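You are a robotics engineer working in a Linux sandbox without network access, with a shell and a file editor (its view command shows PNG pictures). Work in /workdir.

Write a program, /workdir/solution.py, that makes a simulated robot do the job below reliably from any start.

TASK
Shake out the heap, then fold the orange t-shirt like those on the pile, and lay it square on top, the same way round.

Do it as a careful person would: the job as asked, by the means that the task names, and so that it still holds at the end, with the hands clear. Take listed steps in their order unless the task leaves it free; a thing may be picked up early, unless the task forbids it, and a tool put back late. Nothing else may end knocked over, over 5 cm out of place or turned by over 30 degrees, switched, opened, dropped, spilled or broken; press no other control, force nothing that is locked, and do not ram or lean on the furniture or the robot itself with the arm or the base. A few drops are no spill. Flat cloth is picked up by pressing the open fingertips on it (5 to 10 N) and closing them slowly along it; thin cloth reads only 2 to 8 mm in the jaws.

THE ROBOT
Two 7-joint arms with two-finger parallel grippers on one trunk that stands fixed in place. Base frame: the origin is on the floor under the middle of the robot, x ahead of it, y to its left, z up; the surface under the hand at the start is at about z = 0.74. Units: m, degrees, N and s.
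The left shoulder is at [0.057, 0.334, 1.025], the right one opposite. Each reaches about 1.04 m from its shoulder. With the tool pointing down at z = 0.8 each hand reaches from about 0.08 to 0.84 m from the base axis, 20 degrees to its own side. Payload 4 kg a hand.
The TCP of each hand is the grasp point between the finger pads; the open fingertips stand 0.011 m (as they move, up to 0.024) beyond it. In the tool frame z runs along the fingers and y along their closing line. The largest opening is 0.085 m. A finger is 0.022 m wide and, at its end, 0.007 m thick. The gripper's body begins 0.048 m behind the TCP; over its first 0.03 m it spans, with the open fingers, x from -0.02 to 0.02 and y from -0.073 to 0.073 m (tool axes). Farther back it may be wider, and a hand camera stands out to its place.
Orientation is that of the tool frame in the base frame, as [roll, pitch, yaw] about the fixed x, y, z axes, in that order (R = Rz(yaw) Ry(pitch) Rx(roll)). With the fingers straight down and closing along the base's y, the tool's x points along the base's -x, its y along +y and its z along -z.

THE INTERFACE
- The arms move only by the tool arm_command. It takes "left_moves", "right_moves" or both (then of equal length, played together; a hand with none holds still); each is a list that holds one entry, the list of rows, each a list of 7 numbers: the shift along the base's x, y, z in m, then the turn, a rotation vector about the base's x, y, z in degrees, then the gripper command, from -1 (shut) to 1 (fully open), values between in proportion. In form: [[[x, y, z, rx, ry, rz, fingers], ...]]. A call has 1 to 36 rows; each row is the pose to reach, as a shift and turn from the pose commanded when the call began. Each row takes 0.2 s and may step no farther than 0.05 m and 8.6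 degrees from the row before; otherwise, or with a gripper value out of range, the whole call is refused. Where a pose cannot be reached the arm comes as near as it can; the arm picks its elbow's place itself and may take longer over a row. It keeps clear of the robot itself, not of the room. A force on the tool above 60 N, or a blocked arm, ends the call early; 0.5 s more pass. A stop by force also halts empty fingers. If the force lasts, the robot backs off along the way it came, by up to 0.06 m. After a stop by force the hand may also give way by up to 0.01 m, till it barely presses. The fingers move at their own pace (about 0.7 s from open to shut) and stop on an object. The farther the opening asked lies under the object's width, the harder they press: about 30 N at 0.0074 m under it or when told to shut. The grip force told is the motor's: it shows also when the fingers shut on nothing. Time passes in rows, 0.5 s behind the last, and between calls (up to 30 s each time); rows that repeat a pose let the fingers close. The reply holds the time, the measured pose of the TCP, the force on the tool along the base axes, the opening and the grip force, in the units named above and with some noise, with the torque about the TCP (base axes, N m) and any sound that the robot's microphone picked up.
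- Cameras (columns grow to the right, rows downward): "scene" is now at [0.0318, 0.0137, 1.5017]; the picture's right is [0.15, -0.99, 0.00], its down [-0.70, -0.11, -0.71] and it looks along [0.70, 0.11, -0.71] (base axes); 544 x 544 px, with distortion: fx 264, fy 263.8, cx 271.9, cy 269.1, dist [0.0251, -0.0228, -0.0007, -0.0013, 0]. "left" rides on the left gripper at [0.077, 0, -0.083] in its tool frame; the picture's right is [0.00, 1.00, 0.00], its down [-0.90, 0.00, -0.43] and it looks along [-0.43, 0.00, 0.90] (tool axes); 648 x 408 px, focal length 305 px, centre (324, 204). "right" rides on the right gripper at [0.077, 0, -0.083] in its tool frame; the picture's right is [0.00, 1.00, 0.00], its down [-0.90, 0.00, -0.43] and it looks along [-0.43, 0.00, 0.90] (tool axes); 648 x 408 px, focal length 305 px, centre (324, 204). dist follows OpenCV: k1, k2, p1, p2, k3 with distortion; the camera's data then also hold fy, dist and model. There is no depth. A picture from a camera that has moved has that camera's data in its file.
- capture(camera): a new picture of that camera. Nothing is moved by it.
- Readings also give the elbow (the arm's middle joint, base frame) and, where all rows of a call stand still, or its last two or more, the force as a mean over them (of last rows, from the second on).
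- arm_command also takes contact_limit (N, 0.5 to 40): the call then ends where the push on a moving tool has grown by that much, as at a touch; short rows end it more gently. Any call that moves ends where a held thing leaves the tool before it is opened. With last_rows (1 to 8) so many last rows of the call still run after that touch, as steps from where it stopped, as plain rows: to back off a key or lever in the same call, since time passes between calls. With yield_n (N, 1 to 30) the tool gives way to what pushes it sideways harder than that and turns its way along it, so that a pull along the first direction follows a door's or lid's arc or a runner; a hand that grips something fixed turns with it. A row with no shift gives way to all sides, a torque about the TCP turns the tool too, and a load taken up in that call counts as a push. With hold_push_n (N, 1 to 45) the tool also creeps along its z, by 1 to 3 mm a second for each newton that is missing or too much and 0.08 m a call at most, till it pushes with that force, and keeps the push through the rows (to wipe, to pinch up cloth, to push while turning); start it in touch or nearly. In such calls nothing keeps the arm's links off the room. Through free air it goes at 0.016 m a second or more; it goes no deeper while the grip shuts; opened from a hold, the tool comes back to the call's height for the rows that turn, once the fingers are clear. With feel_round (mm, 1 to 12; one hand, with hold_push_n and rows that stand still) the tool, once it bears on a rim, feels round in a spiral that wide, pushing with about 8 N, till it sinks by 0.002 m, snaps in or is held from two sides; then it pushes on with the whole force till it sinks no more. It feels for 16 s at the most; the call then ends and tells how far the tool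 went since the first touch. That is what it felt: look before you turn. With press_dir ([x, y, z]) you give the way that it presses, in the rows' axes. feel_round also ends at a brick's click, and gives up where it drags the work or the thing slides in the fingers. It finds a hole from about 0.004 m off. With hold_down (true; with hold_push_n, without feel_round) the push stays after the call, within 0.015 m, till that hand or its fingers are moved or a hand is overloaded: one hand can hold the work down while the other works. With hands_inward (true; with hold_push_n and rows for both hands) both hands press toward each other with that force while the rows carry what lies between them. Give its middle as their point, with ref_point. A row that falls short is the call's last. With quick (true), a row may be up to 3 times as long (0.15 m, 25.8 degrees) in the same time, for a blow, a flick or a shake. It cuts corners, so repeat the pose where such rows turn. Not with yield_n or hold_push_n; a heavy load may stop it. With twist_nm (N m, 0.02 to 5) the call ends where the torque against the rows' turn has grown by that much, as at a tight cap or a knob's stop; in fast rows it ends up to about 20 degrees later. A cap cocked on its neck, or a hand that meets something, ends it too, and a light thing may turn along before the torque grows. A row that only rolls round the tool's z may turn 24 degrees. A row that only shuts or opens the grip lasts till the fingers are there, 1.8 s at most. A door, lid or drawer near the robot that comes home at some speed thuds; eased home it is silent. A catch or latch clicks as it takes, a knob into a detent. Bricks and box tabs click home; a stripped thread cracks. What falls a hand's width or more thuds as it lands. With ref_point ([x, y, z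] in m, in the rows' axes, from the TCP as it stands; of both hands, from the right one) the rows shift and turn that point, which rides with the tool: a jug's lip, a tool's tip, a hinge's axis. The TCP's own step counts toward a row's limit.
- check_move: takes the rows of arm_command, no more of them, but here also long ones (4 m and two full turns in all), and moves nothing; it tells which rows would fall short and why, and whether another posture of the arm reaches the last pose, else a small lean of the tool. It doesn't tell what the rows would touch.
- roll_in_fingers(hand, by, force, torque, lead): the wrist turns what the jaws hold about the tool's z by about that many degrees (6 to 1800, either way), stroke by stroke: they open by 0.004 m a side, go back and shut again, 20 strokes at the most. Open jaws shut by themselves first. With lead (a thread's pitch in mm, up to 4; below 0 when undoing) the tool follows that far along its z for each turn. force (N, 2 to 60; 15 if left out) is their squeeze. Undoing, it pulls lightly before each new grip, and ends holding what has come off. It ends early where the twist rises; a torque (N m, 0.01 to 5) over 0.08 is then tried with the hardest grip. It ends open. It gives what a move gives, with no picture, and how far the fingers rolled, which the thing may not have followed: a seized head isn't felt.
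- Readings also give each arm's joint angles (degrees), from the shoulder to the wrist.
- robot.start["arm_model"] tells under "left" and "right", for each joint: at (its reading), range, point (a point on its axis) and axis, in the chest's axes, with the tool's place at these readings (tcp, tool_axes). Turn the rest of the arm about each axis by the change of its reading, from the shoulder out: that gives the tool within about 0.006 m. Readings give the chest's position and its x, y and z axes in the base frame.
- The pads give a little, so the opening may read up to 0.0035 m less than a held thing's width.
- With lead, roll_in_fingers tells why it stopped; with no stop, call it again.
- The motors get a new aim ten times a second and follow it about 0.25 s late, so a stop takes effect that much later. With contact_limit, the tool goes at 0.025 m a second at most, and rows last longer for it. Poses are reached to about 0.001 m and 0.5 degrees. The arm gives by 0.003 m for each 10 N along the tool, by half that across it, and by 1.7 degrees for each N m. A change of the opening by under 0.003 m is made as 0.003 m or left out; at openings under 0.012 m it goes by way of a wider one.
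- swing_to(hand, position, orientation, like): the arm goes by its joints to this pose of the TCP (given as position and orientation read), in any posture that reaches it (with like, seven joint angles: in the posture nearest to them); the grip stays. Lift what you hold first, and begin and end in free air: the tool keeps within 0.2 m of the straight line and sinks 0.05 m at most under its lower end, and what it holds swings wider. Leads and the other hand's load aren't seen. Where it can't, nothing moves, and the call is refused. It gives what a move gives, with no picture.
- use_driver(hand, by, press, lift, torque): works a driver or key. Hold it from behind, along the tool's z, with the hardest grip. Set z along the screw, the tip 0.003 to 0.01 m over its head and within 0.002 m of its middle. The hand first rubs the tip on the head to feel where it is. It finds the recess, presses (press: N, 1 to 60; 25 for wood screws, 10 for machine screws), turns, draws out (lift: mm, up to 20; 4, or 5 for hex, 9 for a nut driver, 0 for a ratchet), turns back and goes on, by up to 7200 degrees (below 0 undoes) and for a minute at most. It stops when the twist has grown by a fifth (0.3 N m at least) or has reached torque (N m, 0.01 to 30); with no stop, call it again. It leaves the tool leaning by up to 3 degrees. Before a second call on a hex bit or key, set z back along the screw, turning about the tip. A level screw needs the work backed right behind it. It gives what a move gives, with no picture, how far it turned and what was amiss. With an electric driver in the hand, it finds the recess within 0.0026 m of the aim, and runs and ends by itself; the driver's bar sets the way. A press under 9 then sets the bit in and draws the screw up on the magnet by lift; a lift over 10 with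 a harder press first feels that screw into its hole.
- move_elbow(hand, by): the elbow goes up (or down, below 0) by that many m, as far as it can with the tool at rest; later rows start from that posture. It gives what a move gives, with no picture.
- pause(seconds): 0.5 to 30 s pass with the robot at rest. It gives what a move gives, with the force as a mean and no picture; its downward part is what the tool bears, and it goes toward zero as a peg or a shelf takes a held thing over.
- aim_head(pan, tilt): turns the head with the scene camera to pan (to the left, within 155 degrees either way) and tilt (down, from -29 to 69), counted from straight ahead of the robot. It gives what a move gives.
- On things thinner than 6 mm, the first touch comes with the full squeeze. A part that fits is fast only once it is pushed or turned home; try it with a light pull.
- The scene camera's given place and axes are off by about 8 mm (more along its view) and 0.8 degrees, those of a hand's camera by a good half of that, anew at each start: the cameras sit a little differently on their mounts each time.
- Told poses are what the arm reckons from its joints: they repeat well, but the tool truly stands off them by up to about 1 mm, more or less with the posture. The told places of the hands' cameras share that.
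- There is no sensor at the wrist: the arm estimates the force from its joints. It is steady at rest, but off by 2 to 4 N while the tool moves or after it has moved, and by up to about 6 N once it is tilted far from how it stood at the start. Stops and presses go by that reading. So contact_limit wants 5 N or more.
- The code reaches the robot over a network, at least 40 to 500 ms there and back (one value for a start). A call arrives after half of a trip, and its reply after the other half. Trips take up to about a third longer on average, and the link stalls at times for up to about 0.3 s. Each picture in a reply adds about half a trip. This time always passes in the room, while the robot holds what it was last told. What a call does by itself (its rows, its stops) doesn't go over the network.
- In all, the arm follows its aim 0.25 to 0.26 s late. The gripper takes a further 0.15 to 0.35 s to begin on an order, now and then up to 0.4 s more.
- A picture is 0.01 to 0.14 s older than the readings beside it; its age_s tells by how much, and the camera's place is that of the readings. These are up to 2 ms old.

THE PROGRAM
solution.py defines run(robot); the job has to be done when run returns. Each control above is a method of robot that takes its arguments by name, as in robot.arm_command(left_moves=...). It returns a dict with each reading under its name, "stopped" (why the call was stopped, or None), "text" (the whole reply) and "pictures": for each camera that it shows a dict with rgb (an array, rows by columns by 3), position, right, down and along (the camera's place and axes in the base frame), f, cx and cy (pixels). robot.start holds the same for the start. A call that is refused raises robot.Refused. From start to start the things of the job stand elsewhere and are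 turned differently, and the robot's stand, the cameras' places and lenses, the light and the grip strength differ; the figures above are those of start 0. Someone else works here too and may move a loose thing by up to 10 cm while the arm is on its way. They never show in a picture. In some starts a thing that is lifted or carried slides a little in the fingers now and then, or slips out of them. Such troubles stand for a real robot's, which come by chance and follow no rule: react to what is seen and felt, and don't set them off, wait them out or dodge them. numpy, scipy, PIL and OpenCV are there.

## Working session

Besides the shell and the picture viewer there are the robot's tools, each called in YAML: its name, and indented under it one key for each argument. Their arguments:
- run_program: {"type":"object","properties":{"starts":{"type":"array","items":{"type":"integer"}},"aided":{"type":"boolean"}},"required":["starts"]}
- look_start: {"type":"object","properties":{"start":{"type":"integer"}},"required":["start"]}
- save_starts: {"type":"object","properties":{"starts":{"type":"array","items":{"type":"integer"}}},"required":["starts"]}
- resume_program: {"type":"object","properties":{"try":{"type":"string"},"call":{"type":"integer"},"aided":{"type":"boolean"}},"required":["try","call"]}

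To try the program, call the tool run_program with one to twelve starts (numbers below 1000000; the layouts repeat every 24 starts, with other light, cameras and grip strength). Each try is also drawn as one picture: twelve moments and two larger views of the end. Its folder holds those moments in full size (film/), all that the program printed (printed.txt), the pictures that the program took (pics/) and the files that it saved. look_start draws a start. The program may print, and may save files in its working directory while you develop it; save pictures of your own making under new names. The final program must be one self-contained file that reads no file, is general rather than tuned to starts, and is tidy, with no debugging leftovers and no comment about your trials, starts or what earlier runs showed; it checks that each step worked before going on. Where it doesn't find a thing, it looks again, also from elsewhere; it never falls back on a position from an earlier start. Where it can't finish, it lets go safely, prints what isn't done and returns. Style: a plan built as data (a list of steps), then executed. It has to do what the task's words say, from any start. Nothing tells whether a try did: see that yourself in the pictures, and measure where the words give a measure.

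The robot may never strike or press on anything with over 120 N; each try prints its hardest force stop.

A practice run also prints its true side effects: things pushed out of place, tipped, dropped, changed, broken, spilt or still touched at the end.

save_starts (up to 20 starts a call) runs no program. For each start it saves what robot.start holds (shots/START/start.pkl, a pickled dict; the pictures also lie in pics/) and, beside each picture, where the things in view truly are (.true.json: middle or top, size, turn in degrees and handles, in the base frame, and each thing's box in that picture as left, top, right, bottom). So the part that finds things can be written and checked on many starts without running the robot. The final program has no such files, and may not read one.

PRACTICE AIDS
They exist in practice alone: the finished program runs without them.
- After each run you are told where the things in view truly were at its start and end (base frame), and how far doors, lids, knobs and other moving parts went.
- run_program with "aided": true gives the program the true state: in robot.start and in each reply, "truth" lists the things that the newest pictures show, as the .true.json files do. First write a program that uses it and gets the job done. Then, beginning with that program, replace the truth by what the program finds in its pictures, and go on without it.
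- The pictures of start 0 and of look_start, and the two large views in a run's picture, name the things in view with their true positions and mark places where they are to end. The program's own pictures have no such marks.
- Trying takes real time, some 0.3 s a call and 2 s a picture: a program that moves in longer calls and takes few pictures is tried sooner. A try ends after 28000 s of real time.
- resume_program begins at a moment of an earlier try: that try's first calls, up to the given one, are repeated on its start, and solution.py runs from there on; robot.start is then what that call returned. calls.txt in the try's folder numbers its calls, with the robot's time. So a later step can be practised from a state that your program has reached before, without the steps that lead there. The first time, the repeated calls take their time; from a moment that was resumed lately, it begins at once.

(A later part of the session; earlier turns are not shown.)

```bash
cd /workdir; cat src/a_motion.py src/b_vision.py
```

```text
"""Shake out the heap, fold the orange t-shirt and lay it on the pile."""
from collections import namedtuple

import cv2
import numpy as np
from scipy.ndimage import maximum_filter1d
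from scipy.optimize import least_squares
from scipy.spatial.distance import cdist
from scipy.spatial.transform import Rotation
from scipy.stats import theilslopes

TABLE = 0.74
PILE_HEIGHT = 0.041
HANDS = ("left", "right")
SIDE = {"left": 1, "right": -1}
OTHER = {"left": "right", "right": "left"}
SHOULDER = {h: np.array([0.057, 0.334 * SIDE[h], 1.025]) for h in HANDS}
WRIST_BACK, WRIST_NEAREST, WRIST_FARTHEST = 0.31, 0.27, 0.705
CAMERA_MOUNT = np.array([0.077, 0.0, -0.083])
CLEAR_VIEW = np.array([-0.23, 0.0, 0.973])
WIDE, SHUT = 0.085, 0.0
HOME = {h: np.array([0.5, 0.45 * SIDE[h], 1.03]) for h in HANDS}
HOME_JOINTS = np.array([-52, 34, -63, 82, 30, 82, -11])

HALF_PATTERN = np.array([[0.0, 0.18], [0.28, 0.18], [0.258, 0.235], [0.345, 0.285], [0.405, 0.18], [0.445, 0.06], [0.427, 0.03]])
PATTERN = np.vstack([HALF_PATTERN, HALF_PATTERN[::-1] * [1, -1]]) - [0.22, 0]
PRINT = np.array([0.08, 0.0])
FOLDED_WIDTH, FOLDED_LENGTH = 0.212, 0.244
TOWARD_ROBOT = np.array([-1.0, 0.0])

# A way to hold the shirt up: which corners, how far apart at most, how deep it hangs, how far it is
# drawn on after it has come down, how much the fingers lean inward, and where the collar points then.
Hold = namedtuple("Hold", "corners span drop drag splay collar")
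BY_TIPS = Hold(None, 0.45, 0.38, 0.06, 20, -90)
BY_HEM = Hold(((-1, -1), (-1, 1)), 0.32, 0.43, 0.075, 15, 0)
BY_SIDE = Hold(((-1, 1), (0.5, 1)), 0.39, 0.5, 0.035, 15, -90)
BY_CREASE = Hold(None, 0.44, 0.37, 0.04, 0, -90)


class Setback(Exception):
    """A step did not give what the next one needs."""


class Tangle(Setback):
    """The shirt has to be shaken out anew."""


# ---------------------------------------------------------------- geometry

def unit(v):
    return np.asarray(v, float) / max(np.linalg.norm(v), 1e-9)


def heading(v):
    return float(np.degrees(np.arctan2(v[1], v[0])))


def direction(degrees):
    return np.array([np.cos(np.radians(degrees)), np.sin(np.radians(degrees))])


def across(v):
    """The plane vector v, turned a quarter to the left."""
    return np.array([-v[1], v[0]])


def above(xy, height):
    return np.array([xy[0], xy[1], TABLE + height])


def nearest_turn(angle, wanted, period=180.0):
    return wanted + (angle - wanted + period / 2) % period - period / 2


def line_turn(left, right):
    """How far the line between two hands is turned from lying side by side."""
    return nearest_turn(heading(left - right) - 90, 0, 360)


def tilt(lean):
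    return Rotation.from_rotvec([lean[1], -lean[0], 0], degrees=True).as_matrix()


def tool(yaw, lean=(0.0, 0.0)):
    """Fingers down with the hand camera on the side `yaw`; the tips then lean out by `lean` (x, y degrees)."""
    return tilt(lean) @ Rotation.from_euler("z", yaw, degrees=True).as_matrix() @ np.diag([1.0, -1.0, -1.0])


def in_reach(hand, point, axes, margin=0.0):
    """Whether the wrist is within the arm's range and not bent too far."""
    arm = point - WRIST_BACK * axes[:, 2] - SHOULDER[hand]
    length, bend = np.linalg.norm(arm), np.degrees(np.arccos(unit(arm) @ axes[:, 2]))
    return WRIST_NEAREST - margin < length < WRIST_FARTHEST + margin and bend < 120 + 115 * (WRIST_FARTHEST + margin - length)


def outwards(hand, point):
    """The way to lean the fingers so that the wrist comes into the arm's range."""
    offset = point[:2] - SHOULDER[hand][:2]
    return unit(offset) * (1 if np.linalg.norm(offset) > 0.38 or point[2] > TABLE + 0.25 else -1)


def reachable(hand, point, axes, opening):
    """The pose, leaning about its fingertips as much more as the arm needs to get there."""
    tips = point + fingertip(opening) * axes[:, 2]
    for more in range(91):
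        leaning = tilt(more * outwards(hand, tips)) @ axes
        point = tips - fingertip(opening) * leaning[:, 2]
        if in_reach(hand, point, leaning):
            break
    return point, leaning, opening


def grip_pose(tips, yaw, lean=(0.0, 0.0)):
    """The hand with its shut fingertips at a point."""
    axes = tool(yaw, lean)
    return tips - fingertip(SHUT) * axes[:, 2], axes


def view_pose(hand, target, distance, yaw=0.0, lean=13.0):
    """The open hand placed so that its camera sees the target clear of the fingers."""
    for more in range(0, 61, 2):
        axes = tool(yaw, lean * direction(yaw) + more * outwards(hand, target))
        point = target - axes @ (distance * CLEAR_VIEW + CAMERA_MOUNT)
        if in_reach(hand, point, axes):
            break
    return point, axes, WIDE


def pinch_pose(hand, xy, closing, opening, yaw_near=0.0, height=0.0, lean_near=0.0):
    """Both fingertips pressed down about xy, closing along `closing` or as nearly so as the arm can reach."""
    wanted = nearest_turn(heading(closing) + 90, yaw_near)
    choices = sorted(((turn, lean) for turn in range(-90, 91, 5) for lean in range(-24, 37, 2)),
                     key=lambda c: 2 * abs(c[0]) + abs(c[1] - lean_near))
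    for turn, lean in choices:
        way = direction(wanted + turn)
        axes = tool(wanted + turn, lean * way)
        tips = above(xy + way * np.clip(lean, -15, 15) * 0.0004, height + 0.011 * np.sin(np.radians(abs(lean))))
        point = tips - fingertip(opening) * axes[:, 2]
        if in_reach(hand, point, axes):
            return point, axes, opening
    raise Tangle("the cloth lies out of reach")


def fingertip(opening):
    """How far the fingertips stand beyond the TCP."""
    return 0.011 + 0.0135 * (1 - (opening / WIDE) ** 2)


# ------------------------------------------------------------------ motion

class Arms:
    """Moves the hands through absolute poses: (position, axes, opening), None to keep."""

    def __init__(self, robot):
        self.robot = robot
        self.state = robot.start
        self.aim = {}
        self.opening = {h: self.gap(h) if self.gap(h) > 0.012 else SHUT for h in HANDS}
        self.resync()

    def position(self, hand):
        return np.array(self.state[hand + "_position"])

    def axes(self, hand):
        return Rotation.from_euler("xyz", self.state[hand + "_orientation"], degrees=True).as_matrix()

    def tips(self, hand):
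        return self.position(hand) + fingertip(self.opening[hand]) * self.axes(hand)[:, 2]

    def yaw(self, hand):
        """The yaw that `tool` would be given for the hand as it stands."""
        axes = self.aim[hand][1]
        return heading(Rotation.align_vectors([[0, 0, -1]], [axes[:, 2]])[0].apply(axes[:, 0]))

    def force(self, hand):
        return np.array(self.state[hand + "_force"])

    def gap(self, hand):
        return self.state[hand + "_finger_gap"]

    def holds(self, hand):
        return self.opening[hand] == SHUT and self.gap(hand) > 0.0006

    def resync(self, hands=HANDS):
        for hand in hands:
            self.aim[hand] = (self.position(hand), self.axes(hand))

    def wait(self, seconds):
        self.state = self.robot.pause(seconds=seconds)

    def unwind(self, hand):
        """Swing an empty hand home, if its arm has drifted toward the limits of its joints."""
        if np.abs(self.state[hand + "_joint angles"] - HOME_JOINTS).max() > 45:
            self.state = self.robot.swing_to(hand=hand, position=HOME[hand].tolist(), orientation=[180, 0, 0],
                                             like=HOME_JOINTS.tolist())
            self.resync([hand])

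    def move(self, *keys, step=0.045, hold=0, **options):
        """Pass through the keys, each {hand: pose} and maybe its own "step". Tells why it stopped."""
        hands = [h for h in HANDS if any(h in key for key in keys)]
        tracks = {h: [(*self.aim[h], self.opening[h])] for h in hands}
        for key in keys:
            legs, rows = {}, 1
            for hand in hands:
                start = tracks[hand][-1]
                given = (*key.get(hand, ()), None, None, None)
                end = [old if new is None else new for old, new in zip(start, given)]
                if not in_reach(hand, *end[:2], margin=0.004):
                    end = reachable(hand, *end)
                turn = Rotation.from_matrix(end[1] @ start[1].T).as_rotvec()
                need = max(np.linalg.norm(end[0] - start[0]) / key.get("step", step),
                           np.degrees(np.linalg.norm(turn)) / 8.0)
                rows = max(rows, int(np.ceil(need - 1e-6)))
                legs[hand] = start, end, turn
            for hand, (start, end, turn) in legs.items():
                for part in np.arange(1, rows + 1) / rows:
                    tracks[hand].append((start[0] + part * (end[0] - start[0]),
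                                         Rotation.from_rotvec(part * turn).as_matrix() @ start[1], end[2]))
        tracks = {h: track[1:] + track[-1:] * hold for h, track in tracks.items()}
        for first in range(0, len(tracks[hands[0]]), 36):
            stopped = self._play({h: track[first:first + 36] for h, track in tracks.items()}, options)
            if stopped:
                return stopped
        return None

    def _play(self, tracks, options):
        moves = {}
        for hand, track in tracks.items():
            origin, axes = self.aim[hand]
            moves[hand + "_moves"] = [[
                [*(p - origin).tolist(), *Rotation.from_matrix(r @ axes.T).as_rotvec(degrees=True).tolist(),
                 float(np.clip(2 * opening / WIDE - 1, -1, 1))] for p, r, opening in track]]
        self.state = self.robot.arm_command(**moves, **options)
        stopped = self.state["stopped"]
        for hand, track in tracks.items():
            self.aim[hand], self.opening[hand] = track[-1][:2], track[-1][2]
            lag = np.linalg.norm(self.position(hand) - self.aim[hand][0]) - 0.001 * np.linalg.norm(self.force(hand))
            if lag > 0.02 and not stopped:
                stopped = f"the {hand} hand fell short"
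            if stopped or lag > 0.004:
                self.resync([hand])
        return stopped

# ----------------------------------------------------------------- cameras

def project(picture, points):
    offset = np.asarray(points, float) - picture["position"]
    depth = np.maximum(offset @ picture["along"], 1e-3)
    x, y = offset @ picture["right"] / depth, offset @ picture["down"] / depth
    if picture.get("dist") is not None:
        k1, k2, p1, p2, k3 = picture["dist"]
        r2 = np.minimum(x * x + y * y, 2.5)
        radial = 1 + r2 * (k1 + r2 * (k2 + r2 * k3))
        x, y = (x * radial + 2 * p1 * x * y + p2 * (r2 + 2 * x * x),
                y * radial + p1 * (r2 + 2 * y * y) + 2 * p2 * x * y)
    return np.stack([picture["cx"] + picture["f"] * x,
                     picture["cy"] + picture.get("fy", picture["f"]) * y], axis=-1)


def camera_axes(picture):
    return np.array([picture["right"], picture["down"], picture["along"]], float).T


def remounted(picture, mount):
    """The picture with its camera shifted and turned by `mount`, given in the camera's axes."""
    axes = camera_axes(picture)
    right, down, along = (axes @ Rotation.from_rotvec(mount[3:]).as_matrix()).T
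    return dict(picture, position=picture["position"] + axes @ mount[:3], right=right, down=down, along=along)


def unobstructed(picture):
    """The part of a picture that the robot's own fingers and arms leave free."""
    rows, columns = picture["rgb"].shape[:2]
    free = np.full((rows, columns), 255, np.uint8)
    if picture["camera"] in HANDS:
        finger = np.array([[0, 360], [75, 330], [165, 232], [242, 232], [242, 320], [200, 408], [0, 408]])
        for outline in (finger, finger * [-1, 1] + [columns, 0]):
            cv2.fillPoly(free, [outline], 0)
    for joint in picture.get("arm_points", ()):
        depth = (joint - picture["position"]) @ picture["along"]
        if depth > 0.08:
            cv2.circle(free, np.int32(project(picture, joint)).tolist(), int(0.05 * picture["f"] / depth), 0, -1)
    return free


class Sheet:
    """A picture redrawn on a plane, with the first axis along the rows and the second along the columns."""

    def __init__(self, picture, origin, first, second, size, cell=0.002):
        self.origin, self.cell = np.asarray(origin, float), cell
        self.basis = np.array([first, second], float)
        grid = np.mgrid[:int(size[0] / cell), :int(size[1] / cell)].transpose(1, 2, 0)
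        self.places = self.origin + cell * grid @ self.basis
        pixels = project(picture, self.places).astype(np.float32)
        self.rgb = cv2.remap(picture["rgb"], pixels, None, cv2.INTER_CUBIC)
        self.seen = cv2.remap(unobstructed(picture), pixels, None, cv2.INTER_NEAREST) > 0

    def place(self, pixels):
        """Base-frame places of (column, row) pixels."""
        return self.origin + self.cell * np.asarray(pixels, float)[..., ::-1] @ self.basis


def top_view(picture, height=0.004, cell=0.002):
    return Sheet(picture, [1.05, 0.7, TABLE + height], [-1, 0, 0], [0, -1, 0], (0.95, 1.5), cell)


def features(picture):
    """Features of the table top, as sight lines in the camera's axes, and their descriptors."""
    sheet = top_view(picture, 0.03, 0.0015)
    grey = cv2.cvtColor(sheet.rgb, cv2.COLOR_RGB2GRAY)
    grey = cv2.convertScaleAbs(grey, alpha=128 / max(grey[sheet.seen].mean(), 1))
    points, codes = cv2.SIFT_create(1200, contrastThreshold=0.012).detectAndCompute(
        cv2.GaussianBlur(grey, (0, 0), 0.8), cv2.erode(sheet.seen.astype(np.uint8), np.ones((15, 15))))
    places = sheet.place(np.array([p.pt for p in points]).reshape(-1, 2) - 0.25)
    rays = (places - picture["position"]) @ camera_axes(picture)
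    return rays / np.linalg.norm(rays, axis=1, keepdims=True), codes, places


def fit_mounts(pictures):
    """How the cameras truly sit on their mounts: the sight lines to matched features have to meet."""
    names = sorted({p["camera"] for p in pictures})
    found = [features(p) for p in pictures]
    pairs = []
    for i, (rays_i, codes_i, places_i) in enumerate(found):
        for j, (rays_j, codes_j, places_j) in enumerate(found[:i]):
            apart = np.linalg.norm(np.subtract(pictures[i]["position"], pictures[j]["position"]))
            if apart > 0.06 and min(len(rays_i), len(rays_j)) >= 2:
                near = (cdist(places_i, places_j) < 0.06).astype(np.uint8)
                matches = cv2.BFMatcher().knnMatch(codes_i, codes_j, k=2, mask=near)
                kept = [m[0] for m in matches if len(m) == 2 and m[0].distance < min(0.65 * m[1].distance, 260)]
                pairs.append((i, j, rays_i[[m.queryIdx for m in kept]], rays_j[[m.trainIdx for m in kept]]))

    def misses(values):
        cameras = [remounted(p, values.reshape(-1, 6)[names.index(p["camera"])]) for p in pictures]
        out = [np.zeros(0)]
        for i, j, rays_i, rays_j in pairs:
            a, b = rays_i @ camera_axes(cameras[i]).T, rays_j @ camera_axes(cameras[j]).T
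            base = unit(cameras[j]["position"] - cameras[i]["position"])
            na, nb = np.cross(base, a), np.cross(base, b)
            out.append(np.sum(na * b, axis=1) / np.sqrt(np.sum(na * na + nb * nb, axis=1)) * pictures[i]["f"])
        return np.concatenate(out)

    spread = np.concatenate([np.repeat([0.005, 0.008], 3) * (1 if n in HANDS else 1.7) for n in names])
    values = np.zeros(len(spread))
    for limit in (16.0, 3.0, 1.2):
        good = np.abs(misses(values)) < limit
        values = least_squares(lambda v: np.concatenate([misses(v)[good], 0.4 * v / spread]), values,
                               x_scale=spread, loss="soft_l1", f_scale=0.5).x
    return dict(zip(names, values.reshape(-1, 6))), int(good.sum())
```

```bash
cd /workdir; cat src/c_find.py
```

```text
# ------------------------------------------------------------------ finding

def orangeness(sheet):
    red, green, blue = cv2.split(cv2.GaussianBlur(sheet.rgb.astype(np.float32), (0, 0), 0.7))
    return (2 * red - green - blue) / (red + green + blue + 10)


class Patch:
    """One connected piece of orange cloth on a sheet."""

    def __init__(self, sheet, contour):
        self.sheet = sheet
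        self.mask = cv2.drawContours(np.zeros(sheet.seen.shape, np.uint8), [contour], 0, 1, -1) > 0
        self.outline = sheet.place(contour[:, 0])[:, :2]
        self.points = sheet.places[self.mask][:, :2]
        self.centre = self.points.mean(axis=0)
        self.area = len(self.points) * sheet.cell ** 2

    def print_points(self):
        """Where the dark print shows on the cloth."""
        tone, green = orangeness(self.sheet), self.sheet.rgb[..., 1]
        bare = ~self.mask | ~self.sheet.seen | ((tone < 0.2) & (green > np.median(green[self.mask])))
        inner = cv2.distanceTransform(np.uint8(~bare), cv2.DIST_L2, 3) * self.sheet.cell > 0.012
        return self.sheet.places[inner & (tone < 0.7 * np.median(tone[self.mask]))][:, :2]

    def shows_print(self):
        return len(self.print_points()) * self.sheet.cell ** 2 > 0.0002

    def edge(self, through, outward):
        """Where the line through a place leaves the cloth."""
        offsets = self.outline - through
        on_line = np.abs(offsets @ across(outward)) < 0.004
        if not on_line.any():
            raise Setback("the cloth does not lie as it should")
        reach = offsets[on_line] @ outward
        return through + outward * reach[reach > reach.max() - 0.006].mean()

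    def corners(self):
        """The outline's sharp convex corners, counter-clockwise, as places in `outline`."""
        back, ahead = (np.roll(self.outline, k, axis=0) - self.outline for k in (16, -16))
        turn = np.degrees(np.arctan2(back[:, 1] * ahead[:, 0] - back[:, 0] * ahead[:, 1], -np.sum(back * ahead, axis=1)))
        peaks = (turn > 52) & (turn == maximum_filter1d(turn, 31, mode="wrap"))
        return np.flatnonzero(peaks)

    def outermost(self, way):
        return self.outline[np.argmax(self.outline @ way)]

    def walk(self, start, distance, way):
        """The place on the outline that far from a start, to the side of `way`."""
        ring = self.outline[np.abs(np.linalg.norm(self.outline - start, axis=1) - distance) < 0.0016]
        return ring[np.argmax(ring @ way)]

    def profile(self, origin, outward, offsets):
        """How far out the outline reaches at each of the offsets to the left of a line (nan: nowhere)."""
        reach, left = ((self.outline - origin) @ np.array([outward, across(outward)]).T).T
        return np.array([reach[on].max() if on.any() else np.nan for on in np.abs(left - offsets[:, None]) < 0.002])

    def side_line(self, origin, outward, offsets):
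        """The straight line that a stretch of the outline follows: a point, its outward normal and the misfit."""
        reach = self.profile(origin, outward, offsets)
        if np.isnan(reach).any():
            raise Setback("the cloth does not lie as it should")
        slope, level = theilslopes(reach, offsets, method="joint")[:2]
        return origin + level * outward, unit(outward - slope * across(outward)), np.abs(reach - level - slope * offsets).mean()

    def neck(self, origin, up):
        """The left and right end of the collar's scoop in the outline beyond a place, if it shows."""
        offsets = np.arange(-0.11, 0.111, 0.002)
        reach = self.profile(origin, up, offsets)
        scoops = [(np.nan_to_num(np.mean(np.linspace(reach[a], reach[b], b - a + 1) - reach[a:b + 1]), nan=-1), a, b)
                  for a in range(len(offsets)) for b in range(a + 44, min(a + 68, len(offsets)))]
        depth, a, b = max(scoops)
        log('   neck depth', depth, (b - a) * 0.002)
        return [origin + reach[i] * up + offsets[i] * across(up) for i in (b, a)] if depth > 0.004 else None

    def tip(self, near, outward, within):
        """The outline's outermost point near a place, and the way that the cloth points there."""
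        close = self.outline[np.linalg.norm(self.outline - near, axis=1) < within]
        if not len(close):
            raise Setback("the cloth's tip is not where it was seen")
        reach = close @ outward
        tip = close[reach > reach.max() - 0.002].mean(axis=0)
        behind = self.points[np.linalg.norm(self.points - tip, axis=1) < 0.035]
        return tip, unit(tip - behind.mean(axis=0)) if len(behind) else outward


def patches(sheet, without=None, least=0.004, sever=0.004):
    """The orange pieces on a sheet, largest first; bridges thinner than `sever` are cut."""
    mask = (orangeness(sheet) > 0.3) & sheet.seen
    if without is not None:
        mask &= without.outside(sheet.places[..., :2]) > 0.012
    disc = cv2.getStructuringElement(cv2.MORPH_ELLIPSE, (int(sever / sheet.cell) | 1,) * 2)
    contours, _ = cv2.findContours(cv2.morphologyEx(np.uint8(mask), cv2.MORPH_OPEN, disc),
                                   cv2.RETR_EXTERNAL, cv2.CHAIN_APPROX_NONE)
    contours = [c for c in contours if cv2.contourArea(c) * sheet.cell ** 2 > least]
    return [Patch(sheet, c) for c in sorted(contours, key=cv2.contourArea, reverse=True)]


def other_cloth(picture):
    """The places where something lies that has neither the table's colour nor the shirt's."""
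    sheet = top_view(picture, 0.01, 0.004)
    colour = cv2.GaussianBlur(sheet.rgb.astype(np.float32), (0, 0), 1.0)
    colour /= colour.sum(axis=2, keepdims=True) + 10
    orange = cv2.dilate(np.uint8(orangeness(sheet) > 0.3), np.ones((5, 5))) > 0
    table = np.median(colour[sheet.seen & ~orange], axis=0)
    odd = (np.linalg.norm(colour - table, axis=2) > 0.12) & sheet.seen & ~orange
    return sheet.places[cv2.morphologyEx(np.uint8(odd), cv2.MORPH_OPEN, np.ones((3, 3))) > 0][:, :2]


class Layout:
    """How a shirt lies, by the best fit of its pattern: `up` runs from the hem to the collar, `left` across."""

    def __init__(self, shirt, expected):
        cell, middle = 0.005, 120
        inside = cv2.fillPoly(np.zeros((2 * middle + 1,) * 2, np.uint8), [np.int32(np.round(PATTERN / cell + middle))[:, ::-1]], 1)
        beyond, within = (np.minimum(cv2.distanceTransform(m, cv2.DIST_L2, 5) * cell, most)
                          for m, most in ((1 - inside, 0.06), (inside, 0.03)))
        outline, shifts = shirt.outline[::5], np.mgrid[-0.14:0.141:0.01, -0.14:0.141:0.01].reshape(2, -1).T
        trailed = outline[:, 0] > outline[:, 0].min() + 0.05
        self.shirt, self.chest = shirt, np.median(shirt.print_points(), axis=0) if shirt.shows_print() else None
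        fits = []
        for angle in range(0, 360, 6):
            basis = np.array([direction(angle), direction(angle + 90)])
            cells = np.int32(np.round(((outline - shirt.centre) @ basis.T + shifts[:, None]) / cell)) + middle
            rows, columns = np.clip(cells, 0, 2 * middle).transpose(2, 0, 1)
            misfit = np.mean(beyond[rows, columns] + trailed * within[rows, columns], axis=1)
            if self.chest is not None:
                misfit += 0.15 * np.minimum(np.linalg.norm((self.chest - shirt.centre) @ basis.T + shifts - PRINT, axis=1), 0.15)
            fits.append((misfit.min() - 0.0015 * (basis[0] @ expected > 0.7), basis, shifts[np.argmin(misfit)]))
        _, (self.up, self.left), shift = min(fits, key=lambda fit: fit[0])
        self.centre = shirt.centre - shift[0] * self.up - shift[1] * self.left

    def hem(self):
        """The right and the left hem corner, if the whole hem shows."""
        outline, corners = self.shirt.outline, self.shirt.corners()
        found = []
        for a, b in zip(corners, np.roll(corners, -1)):
            between, chord = np.roll(outline, -a, axis=0)[:(b - a) % len(outline) + 1], outline[b] - outline[a]
            inward = across(unit(chord))
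            if 0.25 < np.linalg.norm(chord) < 0.39 and np.abs((between - outline[a]) @ inward).mean() < 0.012:
                log("   hem", np.linalg.norm(chord), np.abs((between - outline[a]) @ inward).mean(), np.abs((between - outline[a]) @ inward).max(), inward @ self.up)
                found.append((inward @ self.up, b, a))
        return list(outline[list(max(found)[1:])]) if found and max(found)[0] > 0.6 else None

    def side(self):
        """The left hem corner, the seam's direction and the left end of the neck, if the left side lies open."""
        corners = self.shirt.outline[self.shirt.corners()]
        neck = self.shirt.neck(self.centre if self.chest is None else self.chest, self.up)
        if neck is None or not len(corners) or self.shirt.area < 0.097:
            return None
        corner = corners[np.argmax(corners @ (self.left - self.up))]
        seam = np.array([self.shirt.walk(corner, distance, self.up + self.left) for distance in np.linspace(0.03, 0.18, 11)])
        up = unit(seam[-1] - seam[0])
        along, inward = (neck[0] - corner) @ up, (corner - neck[0]) @ across(up)
        bent = np.abs((seam - corner) @ across(up)).mean()
        log("   side", along, inward, bent, heading(up), heading(neck[0] - neck[1]) - 90, self.chest is not None and (corner - self.chest) @ across(up))
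        return (corner, up, neck[0]) if 0.34 < along < 0.5 and 0.05 < inward < 0.27 and bent < 0.014 else None


class Box:
    """A rectangle on the table; `up` runs along its length."""

    def __init__(self, centre, up, width, length):
        self.centre, self.up, self.left = np.asarray(centre, float), up, across(up)
        self.width, self.length = width, length

    def at(self, up, left):
        return self.centre + up * self.up + left * self.left

    def corners(self):
        return np.array([self.at(a * self.length / 2, b * self.width / 2) for a in (1, -1) for b in (1, -1)])

    def outside(self, points):
        """How far the points lie outside (below 0: inside)."""
        offset = points - self.centre
        return np.maximum(np.abs(offset @ self.up) - self.length / 2, np.abs(offset @ self.left) - self.width / 2)


def fit_box(patch, up):
    """The rectangle that the outline follows, with its length about along `up`."""
    angle = nearest_turn(cv2.minAreaRect(np.float32(patch.outline))[2], heading(up), 90.0)
    sides = [np.ptp(np.percentile(patch.points @ direction(angle + a), [1, 99])) for a in (90, 0)]

    def box(v):
        return Box(v[:2], direction(np.degrees(v[2])), v[3], v[4])

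    return box(least_squares(lambda v: box(v).outside(patch.outline), [*patch.centre, np.radians(angle), *sides],
                             loss="cauchy", f_scale=0.005).x)


def find_pile(picture, near=None):
    """The folded shirts: a full rectangle with the print on top. Its `up` points to the collar."""
    sheet = top_view(picture, PILE_HEIGHT - 0.008)
    for sever in (0.01, 0.08, 0.13):
        found = []
        for patch in patches(sheet, least=0.03, sever=sever):
            if patch.area < 0.07 and patch.shows_print() and (near is None or np.linalg.norm(patch.centre - near) < 0.15):
                marks = patch.print_points()
                middle = np.median(marks, axis=0)
                marks = marks[np.linalg.norm(marks - middle, axis=1) < 0.1]
                box = fit_box(patch, unit(patch.centre - marks.mean(axis=0)))
                found.append((np.mean(np.abs(box.outside(patch.outline))), box))
        if found and min(f[0] for f in found) < 0.007:
            return min(found, key=lambda f: f[0])[1]
    return None


def find_front_edge(picture, pile):
    """The x of the table's front edge: the last long straight change of colour before the pile."""
    first = 0.19
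    sheet = Sheet(picture, [first, pile.centre[1] - 0.6, TABLE], [1, 0, 0], [0, 1, 0],
                  (pile.corners()[:, 0].min() - first, 0.7))
    light = np.log(cv2.blur(sheet.rgb.astype(np.float32), (9, 1)) + 10)
    change = np.percentile(np.abs(light[4:] - light[:-4]).sum(axis=2), 60, axis=1)
    last = np.flatnonzero(change > 0.5 * change.max())[-1]
    return first + sheet.cell * (2 + max(last - 6, 0) + np.argmax(change[max(last - 6, 0):last + 1]))
```

```bash
cd /workdir; cat src/e_job.py
```

```text
# ----------------------------------------------------------------- handling

class Job:
    """What is known about the table, and the moves that all steps share."""

    def __init__(self, robot):
        self.robot, self.arms = robot, Arms(robot)
        self.mounts = {}
        self.pile = self.pile_edge = self.front = self.near = self.middle = self.others = None
        self.span = self.twists = self.crease = self.hold = None
        self.up = np.zeros(2)

    def picture(self, camera):
        picture = dict(self.robot.capture(camera=camera)["pictures"][camera], camera=camera)
        if camera == "scene":
            picture["arm_points"] = []
            for hand in HANDS:
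                tcp, back = self.arms.position(hand), -self.arms.axes(hand)[:, 2]
                joints = [tcp + 0.06 * back, tcp + WRIST_BACK * back, self.arms.state[hand + "_elbow"], SHOULDER[hand]]
                picture["arm_points"] += [p for a, b in zip(joints, joints[1:]) for p in np.linspace(a, b, 12)]
        return remounted(picture, self.mounts.get(camera, np.zeros(6)))

    def look(self, hand, xy, distance):
        """A picture from above with one hand's camera."""
        self.go({hand: view_pose(hand, above(xy, 0), distance)}, hold=1)
        return self.picture(hand)

    def shirt(self, height, picture=None):
        """The shirt, taken to lie that high: the largest orange piece beside the pile."""
        found = [p for p in patches(top_view(picture or self.picture("scene"), height), without=self.pile, least=0.002)
                 if abs(p.centre[1] - self.middle) < 0.5 and p.centre[0] > self.front - 0.05]
        if not found:
            raise Setback("the shirt is not in view")
        return found[0]

    def clear_at(self, places):
        """Whether the fingers can pinch there without catching other cloth."""
        return not len(self.others) or cdist(places, self.others).min() > 0.028

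    def lane(self, x):
        return np.array([x, self.middle])

    def holding(self):
        return [hand for hand in HANDS if self.arms.holds(hand)]

    def go(self, *keys, **options):
        """Move, and see that the move ran through and that each hand still has what it had."""
        had = self.holding()
        stopped = self.arms.move(*keys, **options)
        if any(self.arms.opening[hand] == SHUT and not self.arms.holds(hand) for hand in had):
            raise Tangle("the cloth slipped out of the fingers")
        if stopped and "contact_limit" not in options:
            raise Setback(stopped)
        return stopped

    def shifted(self, hands, shift, opening=None):
        return {hand: (self.arms.aim[hand][0] + shift, None, opening) for hand in hands}

    def raised(self, hands, height):
        return {hand: (np.maximum(self.arms.aim[hand][0], [-1, -1, TABLE + height]),) for hand in hands}

    def park(self, hands=HANDS):
        """Take empty hands up and out of the head camera's view."""
        self.go(self.raised(hands, 0.15), {h: (HOME[h], tool(0), WIDE) for h in hands})
        for hand in hands:
            self.arms.unwind(hand)

    def release(self):
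        """Put down whatever the hands hold, and take them clear."""
        held = self.holding()
        if held and self.arms.tips(held[0])[2] > TABLE + 0.06:
            shift = above(self.lane(self.near + 0.15), 0.05) - np.mean([self.arms.tips(h) for h in held], axis=0)
            self.arms.move(self.shifted(held, shift * [1, 1, 0]), self.shifted(held, shift))
        self.arms.move(self.shifted(HANDS, [0, 0, 0.003], 0.05))
        self.arms.move(self.raised(HANDS, 0.15))
        for hand in HANDS:
            self.arms.unwind(hand)
        self.park()

    def pinch(self, poses):
        """Press the open fingertips on the cloth, close them and see that each hand got hold."""
        def lifted(height, opening=None):
            return {h: (p + [0, 0, height], axes, gap if opening is None else opening)
                    for h, (p, axes, gap) in poses.items()}

        self.go(lifted(0.08), lifted(0.02), dict(lifted(0.0), step=0.008))
        note(self.arms, "down")
        self.go(lifted(0.002, SHUT))
        note(self.arms, "closed")
        if not all(self.arms.holds(hand) for hand in poses):
            raise Setback("the fingers did not get hold of the cloth")

    def take_tip(self, hand, guess, outward):
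        """Look closely at a tip of the cloth and pinch it from both flanks."""
        tip, way = self.shirt(0.006, self.look(hand, guess, 0.26)).tip(guess, outward, 0.06)
        log("tip", hand, guess, outward, tip, way)
        self.pinch({hand: pinch_pose(hand, tip - 0.014 * way, across(way), 0.04, heading(tip - SHOULDER[hand][:2]))})

    def take_line(self, places, closings, opening, height=0.0, lean=0.0):
        """Pinch at two places, left hand first, with the wrists set so that they can come side by side."""
        if not self.clear_at(places):
            raise Tangle("other cloth lies where the shirt has to be taken")
        self.pinch({h: pinch_pose(h, place, closing, opening, line_turn(*places) / 2 - 30 * SIDE[h], height, lean * SIDE[h])
                    for h, place, closing in zip(HANDS, places, closings)})

    def held_line(self):
        """The middle and the turn of the line between the hands; notes its length and how the wrists stand to it."""
        left, right = (self.arms.tips(hand)[:2] for hand in HANDS)
        turn = line_turn(left, right)
        self.span = float(np.linalg.norm(left - right))
        self.twists = [self.arms.yaw(hand) - turn for hand in HANDS]
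        return (left + right) / 2, turn

    def line(self, middle, height, turn, splay):
        """Both hands holding their line of cloth: side by side, or turned from there to the left."""
        left = direction(90 + turn)
        return {h: grip_pose(above(middle + SIDE[h] * self.span / 2 * left, height), twist + turn, -splay * SIDE[h] * left)
                for h, twist in zip(HANDS, self.twists)}

    def carry(self, end, height, turn, splay, slack=0.0):
        """Lift the line of cloth and take it to another place and turn."""
        start, turned = self.held_line()
        self.span -= slack
        low = self.arms.tips("left")[2] - TABLE
        self.go(*[self.line(start + part * (end - start), low + rise * (height - low), turned + part * (turn - turned), splay)
                  for rise, part in ((0.15, 0.03), (0.35, 0.15), (0.55, 0.35), (0.75, 0.55), (0.9, 0.8), (1, 1))])

    def shake(self, hands):
        strokes = [self.shifted(hands, [0, 0, z]) for z in (-0.09, -0.09, 0, 0) * 2]
        self.go(*strokes, step=0.1, quick=True)

    def stretch(self, most):
        """Draw the hands apart until the cloth between them is taut."""
        if self.span < most - 0.004:
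            apart = {h: (self.arms.aim[h][0] + [0, SIDE[h] * (most - self.span) / 2, 0],) for h in HANDS}
            taut = self.go(apart, step=0.01, contact_limit=5)
            self.span = self.arms.tips("left")[1] - self.arms.tips("right")[1] - (0.01 if taut else 0)
            note(self.arms, f"stretch {self.span:.3f}")

    def lay(self, hold):
        """Shake the hanging shirt and pull it taut; lower it while drawing it over the table, and let go."""
        def at(x, height):
            return self.line(self.lane(self.near + x), height, 0, hold.splay)

        self.hold, self.up = hold, direction(hold.collar)
        self.shake(HANDS)
        self.stretch(hold.span)
        snap(self, "hang")
        self.go(at(hold.drop + hold.drag - 0.025, hold.drop + 0.06), hold=2)
        self.go(*[at(part * hold.drop + hold.drag, part * hold.drop + 0.02) for part in (0.8, 0.45, 0.08)],
                at(0, 0.006 + 0.0002 * hold.splay), step=0.035)
        self.set_down(TOWARD_ROBOT)

    def set_down(self, way, rim=0.028):
        """Release an edge that was just laid down, brush the rim that was in the jaws flat along `way`, and go clear."""
        self.go(self.shifted(HANDS, [0, 0, 0], 0.024))
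        self.go(self.shifted(HANDS, [*(rim + 0.008) * way, 0]), self.shifted(HANDS, [*(rim + 0.03) * way, 0.04]), step=0.015)
        self.park()

    def turn_over(self, ends, flaps, out, height, splay=0.0):
        """Carry the held edge in an arc over a fold line, which lies `flaps` from the `ends` toward `out`."""
        left = unit(ends[0] - ends[1])
        keys = [{} for _ in range(8)]
        for hand, end, flap in zip(HANDS, ends, flaps):
            start, yaw = self.arms.tips(hand)[:2], self.arms.yaw(hand)
            fold = end + flap * out
            first = np.arccos(np.clip((start - fold) @ out / flap, -1, 1))
            aside = (start - fold) @ across(out) * across(out)
            for key, part in zip(keys, np.linspace(0, 1, 9)[1:]):
                angle = first + part * (np.pi - first)
                place = fold + flap * np.cos(angle) * out + (1 - part) * aside
                key[hand] = grip_pose(above(place, part * height + 0.72 * flap * np.sin(angle)), yaw, -splay * SIDE[hand] * left)
        self.go(*keys, step=0.03)
```

```bash
cd /workdir; cat src/f_steps.py; cat src/dev.py; cat src/tail*.py
```

```text
# -------------------------------------------------------------------- steps

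def require(condition, trouble, kind=Setback):
    if not condition:
        raise kind(trouble)


def note_pile(job, pile):
    job.pile = pile
    job.pile_edge = pile.corners()[:, 1].min()


def survey(job):
    """Find the pile and the table's edge, and learn how the cameras sit."""
    for hand in HANDS:
        job.arms.unwind(hand)
    for pan, tilt in ((0, 52), (25, 52), (-25, 52), (0, 38), (0, 65)):
        job.robot.aim_head(pan=pan, tilt=tilt)
        pile = find_pile(job.picture("scene"))
        if pile is not None:
            break
    require(pile is not None, "the pile is not in view")
    job.robot.aim_head(pan=heading([0.6, pile.centre[1] - 0.35]), tilt=52)
    job.mounts = {}
    pictures = [job.picture("scene")]
    for hand in HANDS:
        side = SIDE[hand]
        target = above([max(pile.centre[0] + 0.05, 0.58), pile.centre[1] - 0.2 + 0.06 * side], 0.02)
        for yaw, lean, distance in ((60 * side, 25, 0.42), (0, 0, 0.36), (0, 30, 0.46), (-70 * side, 30, 0.42)):
            job.go({hand: view_pose(hand, target, distance, yaw, lean)}, hold=1)
            pictures.append(job.picture(hand))
        job.park([hand])
    job.mounts, matches = fit_mounts(pictures)
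    picture = job.picture("scene")
    pile = find_pile(picture)
    require(matches >= 100 and pile is not None, "the cameras' pictures do not agree")
    note_pile(job, pile)
    job.others = other_cloth(picture)
    job.front = find_front_edge(picture, pile)
    job.near = max(job.front + 0.04, 0.27)
    job.middle = job.pile_edge - 0.325
    log("pile", pile.centre, heading(pile.up), pile.width, pile.length, "front", job.front, matches)


def pick_up(job):
    """Get the shirt into one hand, by a tip."""
    if job.holding():
        return
    heap = job.shirt(0.02)
    offsets = heap.outline - heap.centre
    best = np.argmax(np.linalg.norm(offsets, axis=1) + 0.3 * offsets[:, 1])
    at_hem = job.up @ unit(offsets[best]) < -0.5 and heap.outline[best][1] > job.middle - 0.1
    job.take_tip("left" if at_hem else "right", heap.outline[best], unit(offsets[best]))


def shake_out(job):
    """Shake the shirt in one hand, trail it over the table, take its far tip in the other and shake it in both."""
    hand = job.holding()[0]
    side, free = SIDE[hand], OTHER[hand]
    x = max(job.front + 0.26, 0.5)
    start, end = (job.middle - 0.075, job.middle + 0.365) if hand == "left" else (job.middle + 0.15, job.middle - 0.29)
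    if job.arms.opening[free] < WIDE:
        job.go(job.shifted([free], [0, 0.03 * SIDE[free], 0.03], WIDE))
        job.park([free])
    job.go(job.raised([hand], 0.2), {hand: grip_pose(above([x, start], 0.6), 30 * side)})
    job.shake([hand])
    job.arms.wait(0.8)
    job.go({hand: grip_pose(above([x, start + 0.72 * (end - start)], 0.28), 50 * side)},
           {hand: grip_pose(above([x, end], 0.24), 50 * side)}, step=0.035)
    tail = job.shirt(0.01)
    truth(job, "trail")
    offsets = tail.outline - [x, end]
    far = np.argmax(np.linalg.norm(offsets, axis=1) * (side * offsets[:, 1] < 0))
    job.take_tip(free, tail.outline[far], unit(offsets[far]))
    job.held_line()
    job.span = min(job.span - 0.02, 0.43)
    job.go(job.raised(HANDS, 0.12), job.line(job.lane(job.near + 0.26), 0.6, 0, BY_TIPS.splay))
    job.lay(BY_TIPS)


def open_out(job):
    """Lift the shirt by its corners and lay it out again, until it lies flat on its back."""
    for _ in range(5):
        shirt = job.shirt(0.005)
        truth(job, "laid")
        layout = Layout(shirt, job.up)
        side_free = job.hold is not BY_TIPS and layout.up @ [1, -1] > 0.3 and shirt.area > 0.1
        log("layout", heading(layout.up), shirt.area, layout.chest)
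        job.crease = side_free and layout.fold_line()
        if job.crease and job.clear_at(job.crease):
            return
        hold = BY_SIDE if side_free else BY_HEM
        tips = [layout.corner(*corner) for corner in hold.corners]
        if abs(line_turn(tips[0][0], tips[1][0])) > 140:
            tips.reverse()
        log("tips", hold.collar, tips, np.linalg.norm(tips[0][0] - tips[1][0]))
        require(np.linalg.norm(tips[0][0] - tips[1][0]) > 0.22, "the shirt is still tangled", Tangle)
        budget(job)
        job.take_line([tip - 0.014 * way for tip, way in tips], [across(way) for _, way in tips], 0.04)
        job.carry(job.lane(job.near + 0.26), hold.drop + 0.11, 0, hold.splay, slack=0.01)
        job.lay(hold)
    raise Tangle("the shirt did not come to lie flat")


def fold_first_side(job):
    """Lift the shirt along one fold line and lay it on its front, with that side folded over the back."""
    hem, top = job.crease
    up = unit(top - hem)
    job.take_line([hem + 0.016 * up, top - 0.016 * up], [across(up)] * 2, 0.035)
    job.carry(job.lane(job.near + 0.26), BY_CREASE.drop + 0.1, 0, BY_CREASE.splay)
    job.lay(BY_CREASE._replace(span=job.span + 0.015))


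def fold_second_side(job):
    """Take the far side by its hem corner and its sleeve, and turn it over the back."""
    shirt = job.shirt(0.006)
    truth(job, "fold1")
    origin, inward, misfit = shirt.side_line(shirt.centre, TOWARD_ROBOT, np.linspace(-0.17, 0.17, 35))
    out, left = -inward, across(-inward)
    corner, sleeve = shirt.outermost(out + 1.2 * left), shirt.outermost(out + 0.1 * left)
    edges = [shirt.edge(corner - 0.018 * left, out), shirt.edge(sleeve + 0.02 * left, out)]
    reach = [(edge - origin) @ out for edge in edges]
    neck = shirt.neck(origin + FOLDED_WIDTH / 2 * out, -left)
    collar = (np.mean(neck, axis=0) - origin) @ out if neck else FOLDED_WIDTH / 2
    log("second", origin, heading(out), misfit, edges, reach, "collar", neck and collar, shirt.shows_print())
    require(misfit < 0.006 and abs(reach[0] - 0.285) < 0.035 and reach[1] > 0.3 and abs(collar - FOLDED_WIDTH / 2) < 0.03
            and not shirt.shows_print(), "the first side is not folded as it should be")
    job.take_line([edge - 0.008 * out for edge in edges], [out] * 2, 0.04)
    width = np.clip(2 * collar, FOLDED_WIDTH - 0.008, FOLDED_WIDTH + 0.01)
    held = [job.arms.tips(hand)[:2] for hand in HANDS]
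    flaps = [(tips - origin) @ out - width - 0.008 for tips in held]
    job.turn_over([tips - 2 * flap * out for tips, flap in zip(held, flaps)], flaps, out, 0.012)
    job.set_down(-out)


def fold_in_half(job):
    """Draw the folded strip toward the pile by its hem, and turn the hem over onto the shoulders."""
    shirt = job.shirt(0.008)
    truth(job, "fold2")
    strip = fit_box(shirt, job.up)
    up = job.up = strip.up
    log("strip", strip.centre, heading(up), strip.width, strip.length, np.abs(strip.outside(shirt.outline)).mean(), strip.outside(shirt.outline).max())
    require(abs(strip.width - FOLDED_WIDTH) < 0.025 and strip.length > 0.41, "the sides are not folded as they should be", Tangle)
    hem = [shirt.edge(strip.at(0, -0.08 * SIDE[h]), -up) for h in HANDS]
    lengths = [(shirt.edge(place, up) - place) @ up for place in hem]
    job.take_line([place + 0.006 * up for place in hem], [up] * 2, 0.036, 0.001, 15)
    pull = max(min(job.pile_edge + 0.07, 0.16) - max(job.arms.tips(h)[1] for h in HANDS), 0)
    job.go(*[job.shifted(HANDS, [*(-part * pull * up), height]) for part, height in ((0.3, 0.1), (1, 0.18))], step=0.025)
    shirt = job.shirt(0.008)
    truth(job, "pulled")
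    shoulders = [shirt.edge(place, up) @ up for place in hem]
    fold = np.mean(shoulders) - FOLDED_LENGTH + 0.018
    flaps = [length - 0.024 - (shoulder - fold) for length, shoulder in zip(lengths, shoulders)]
    log("half", lengths, shoulders, fold, flaps)
    job.turn_over([place + (fold + flap - place @ up) * up for place, flap in zip(hem, flaps)], flaps, -up, 0.018, 15)
    job.set_down(up, 0.024)


def stack(job):
    """Lift the folded shirt by its fold and lay it on the pile, front up."""
    note_pile(job, find_pile(job.picture("scene"), job.pile.centre) or job.pile)
    truth(job, "fold3")
    shirt = job.shirt(0.012)
    packet, pile = fit_box(shirt, job.up), job.pile
    log("packet", packet.centre, heading(packet.up), packet.width, packet.length, packet.outside(shirt.outline).max(), "pile", pile.centre, heading(pile.up), pile.width, pile.length)
    require(abs(packet.width - FOLDED_WIDTH) < 0.03 and abs(packet.length - FOLDED_LENGTH) < 0.035,
            "the folded shirt is not the size of those on the pile", Tangle)
    fold = [shirt.edge(packet.at(0, -0.08 * SIDE[h]), -packet.up) for h in HANDS]
    job.take_line([place + 0.013 * packet.up for place in fold], [packet.up] * 2, 0.046, 0.002, 15)
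    turn, hang = heading(pile.up), packet.length - 0.03
    job.carry(np.array([pile.centre[0], job.pile_edge - 0.1]), PILE_HEIGHT + hang + 0.06, turn, 15)

    def at(along, height):
        return job.line(pile.at(0.036 - FOLDED_LENGTH / 2 + along, 0), PILE_HEIGHT + height, turn, 15)

    job.go(at(hang + 0.015, hang + 0.045), hold=3)
    snap(job, "over")
    job.go(at(hang + 0.01, hang + 0.025), at(0.5 * hang, 0.62 * hang), at(0.1 * hang, 0.05), at(0, 0.02), step=0.025)
    job.set_down(-pile.up, 0.025)


def inspect(job):
    """See that the shirt lies square on the pile."""
    snap(job, "done")
    job.look("left", job.pile.centre, 0.4); truth(job, "close4")
    job.park(["left"])


# Each step with the one to go back to after a setback; after a tangle that is always pick_up.
PLAN = [
    (survey, survey),
    (pick_up, pick_up),
    (shake_out, pick_up),
    (open_out, open_out),
    (fold_first_side, open_out),
    (fold_second_side, open_out),
    (fold_in_half, fold_in_half),
    (stack, stack),
    (inspect, inspect),
]
MOST_SETBACKS = 12


def run(robot):
    job = Job(Spy(robot))
    steps = [step for step, _ in PLAN]
    index, trouble = 0, None
    index, job = resumed(robot, steps, job)
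    for _ in range(MOST_SETBACKS):
        try:
            if trouble and not (isinstance(trouble, Tangle) and len(job.holding()) == 1):
                job.release()
            while index < len(steps):
                note(job.arms, f"== #{job.robot.n} " + steps[index].__name__); budget(job, index)
                steps[index](job)
                save_job(job)
                index += 1
            note(job.arms, f"end #{job.robot.n}")
            return
        except (Setback, robot.Refused) as error:
            trouble = error
            note(job.arms, f"SETBACK #{job.robot.n} {error}")
            index = steps.index(pick_up if isinstance(trouble, Tangle) else PLAN[index][1])
    job.release()
    print(f"Not done: {', '.join(step.__name__.replace('_', ' ') for step in steps[index:])} ({trouble}).")

import time as _time, pickle as _pickle, traceback as _tb
_T0=_time.time(); _N=[0]
def log(*a):
    with np.printoptions(precision=4,suppress=True,linewidth=250):
        with open('log.txt','a') as f: f.write(' '.join(f'{x:.4f}' if isinstance(x,float) else str(x) for x in a)+'\n')
def note(arms,tag):
    r=arms.state
    log(f"[{_time.time()-_T0:5.0f}s clk {r['clock']:.1f}] {tag}", *[f"{h[0]}:{np.round(arms.position(h),3).tolist()} F{r[h+'_force']} g{r[h+'_finger_gap']:.4f}" for h in HANDS], (r['stopped'] or '')[:60])
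def dump(**k):
    _N[0]+=1; _pickle.dump(k,open(f'dump{_N[0]:02d}.pkl','wb'))
class Spy:
    def __init__(s,r): s._r=r; s.start=r.start; s.Refused=r.Refused; s.truth=r.start.get('truth'); s.n=0; s.pics=0
    def __getattr__(s,n):
        def f(**k):
            s.n+=1; out=getattr(s._r,n)(**k)
            if n=='capture': s.truth=out.get('truth'); s.pics+=1
            else:
                with open('text.txt','a') as g: g.write(f"#{s.n} {n} "+' | '.join(l for l in out['text'].split('\n') if not any(w in l for w in('torque','force:','gap:','chest','head pan','truth')))[:1200]+'\n')
            return out
        return f
def truth(job,tag):
    note(job.arms,f'#{job.robot.n} pic{job.robot.pics} '+tag)
    for t in job.robot.truth or []:
        if t.get('name')=='orange t-shirt': log('    T',{k:v for k,v in t.items() if k not in('name','box','centre')})
def snap(job,tag):
    job.picture('scene'); truth(job,tag)
def save_job(job):
    _pickle.dump({k:v for k,v in job.__dict__.items() if k in('mounts','front','near','pile_edge','middle','span','twists','up','crease','others')}|{'holdname':job.hold and job.hold.collar}|{'pile':job.pile.__dict__},open('job.pkl','wb'))
def restore(robot,d):
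    job=Job(Spy(robot)); J=_pickle.loads(d); p=J.pop('pile'); job.__dict__.update(J); job.pile=Box(p['centre'],p['up'],p['width'],p['length']); save_job(job); return job
class OutOfTime(Exception): pass
CAP=(260,420); RESUME=None
def budget(job,index=3):
    if job.arms.state['clock']>CAP[index>3]: raise OutOfTime()
def resumed(robot,steps,job):
    if RESUME is None: return 0,job
    job=restore(robot,RESUME[0]); exec(RESUME[2]); return steps.index(globals()[RESUME[1]]),job
_run=run
def run(robot):
    try: _run(robot)
    except OutOfTime: log('OUT OF TIME')
    except Exception: log(_tb.format_exc())cat: 'src/tail*.py': No such file or directory
```

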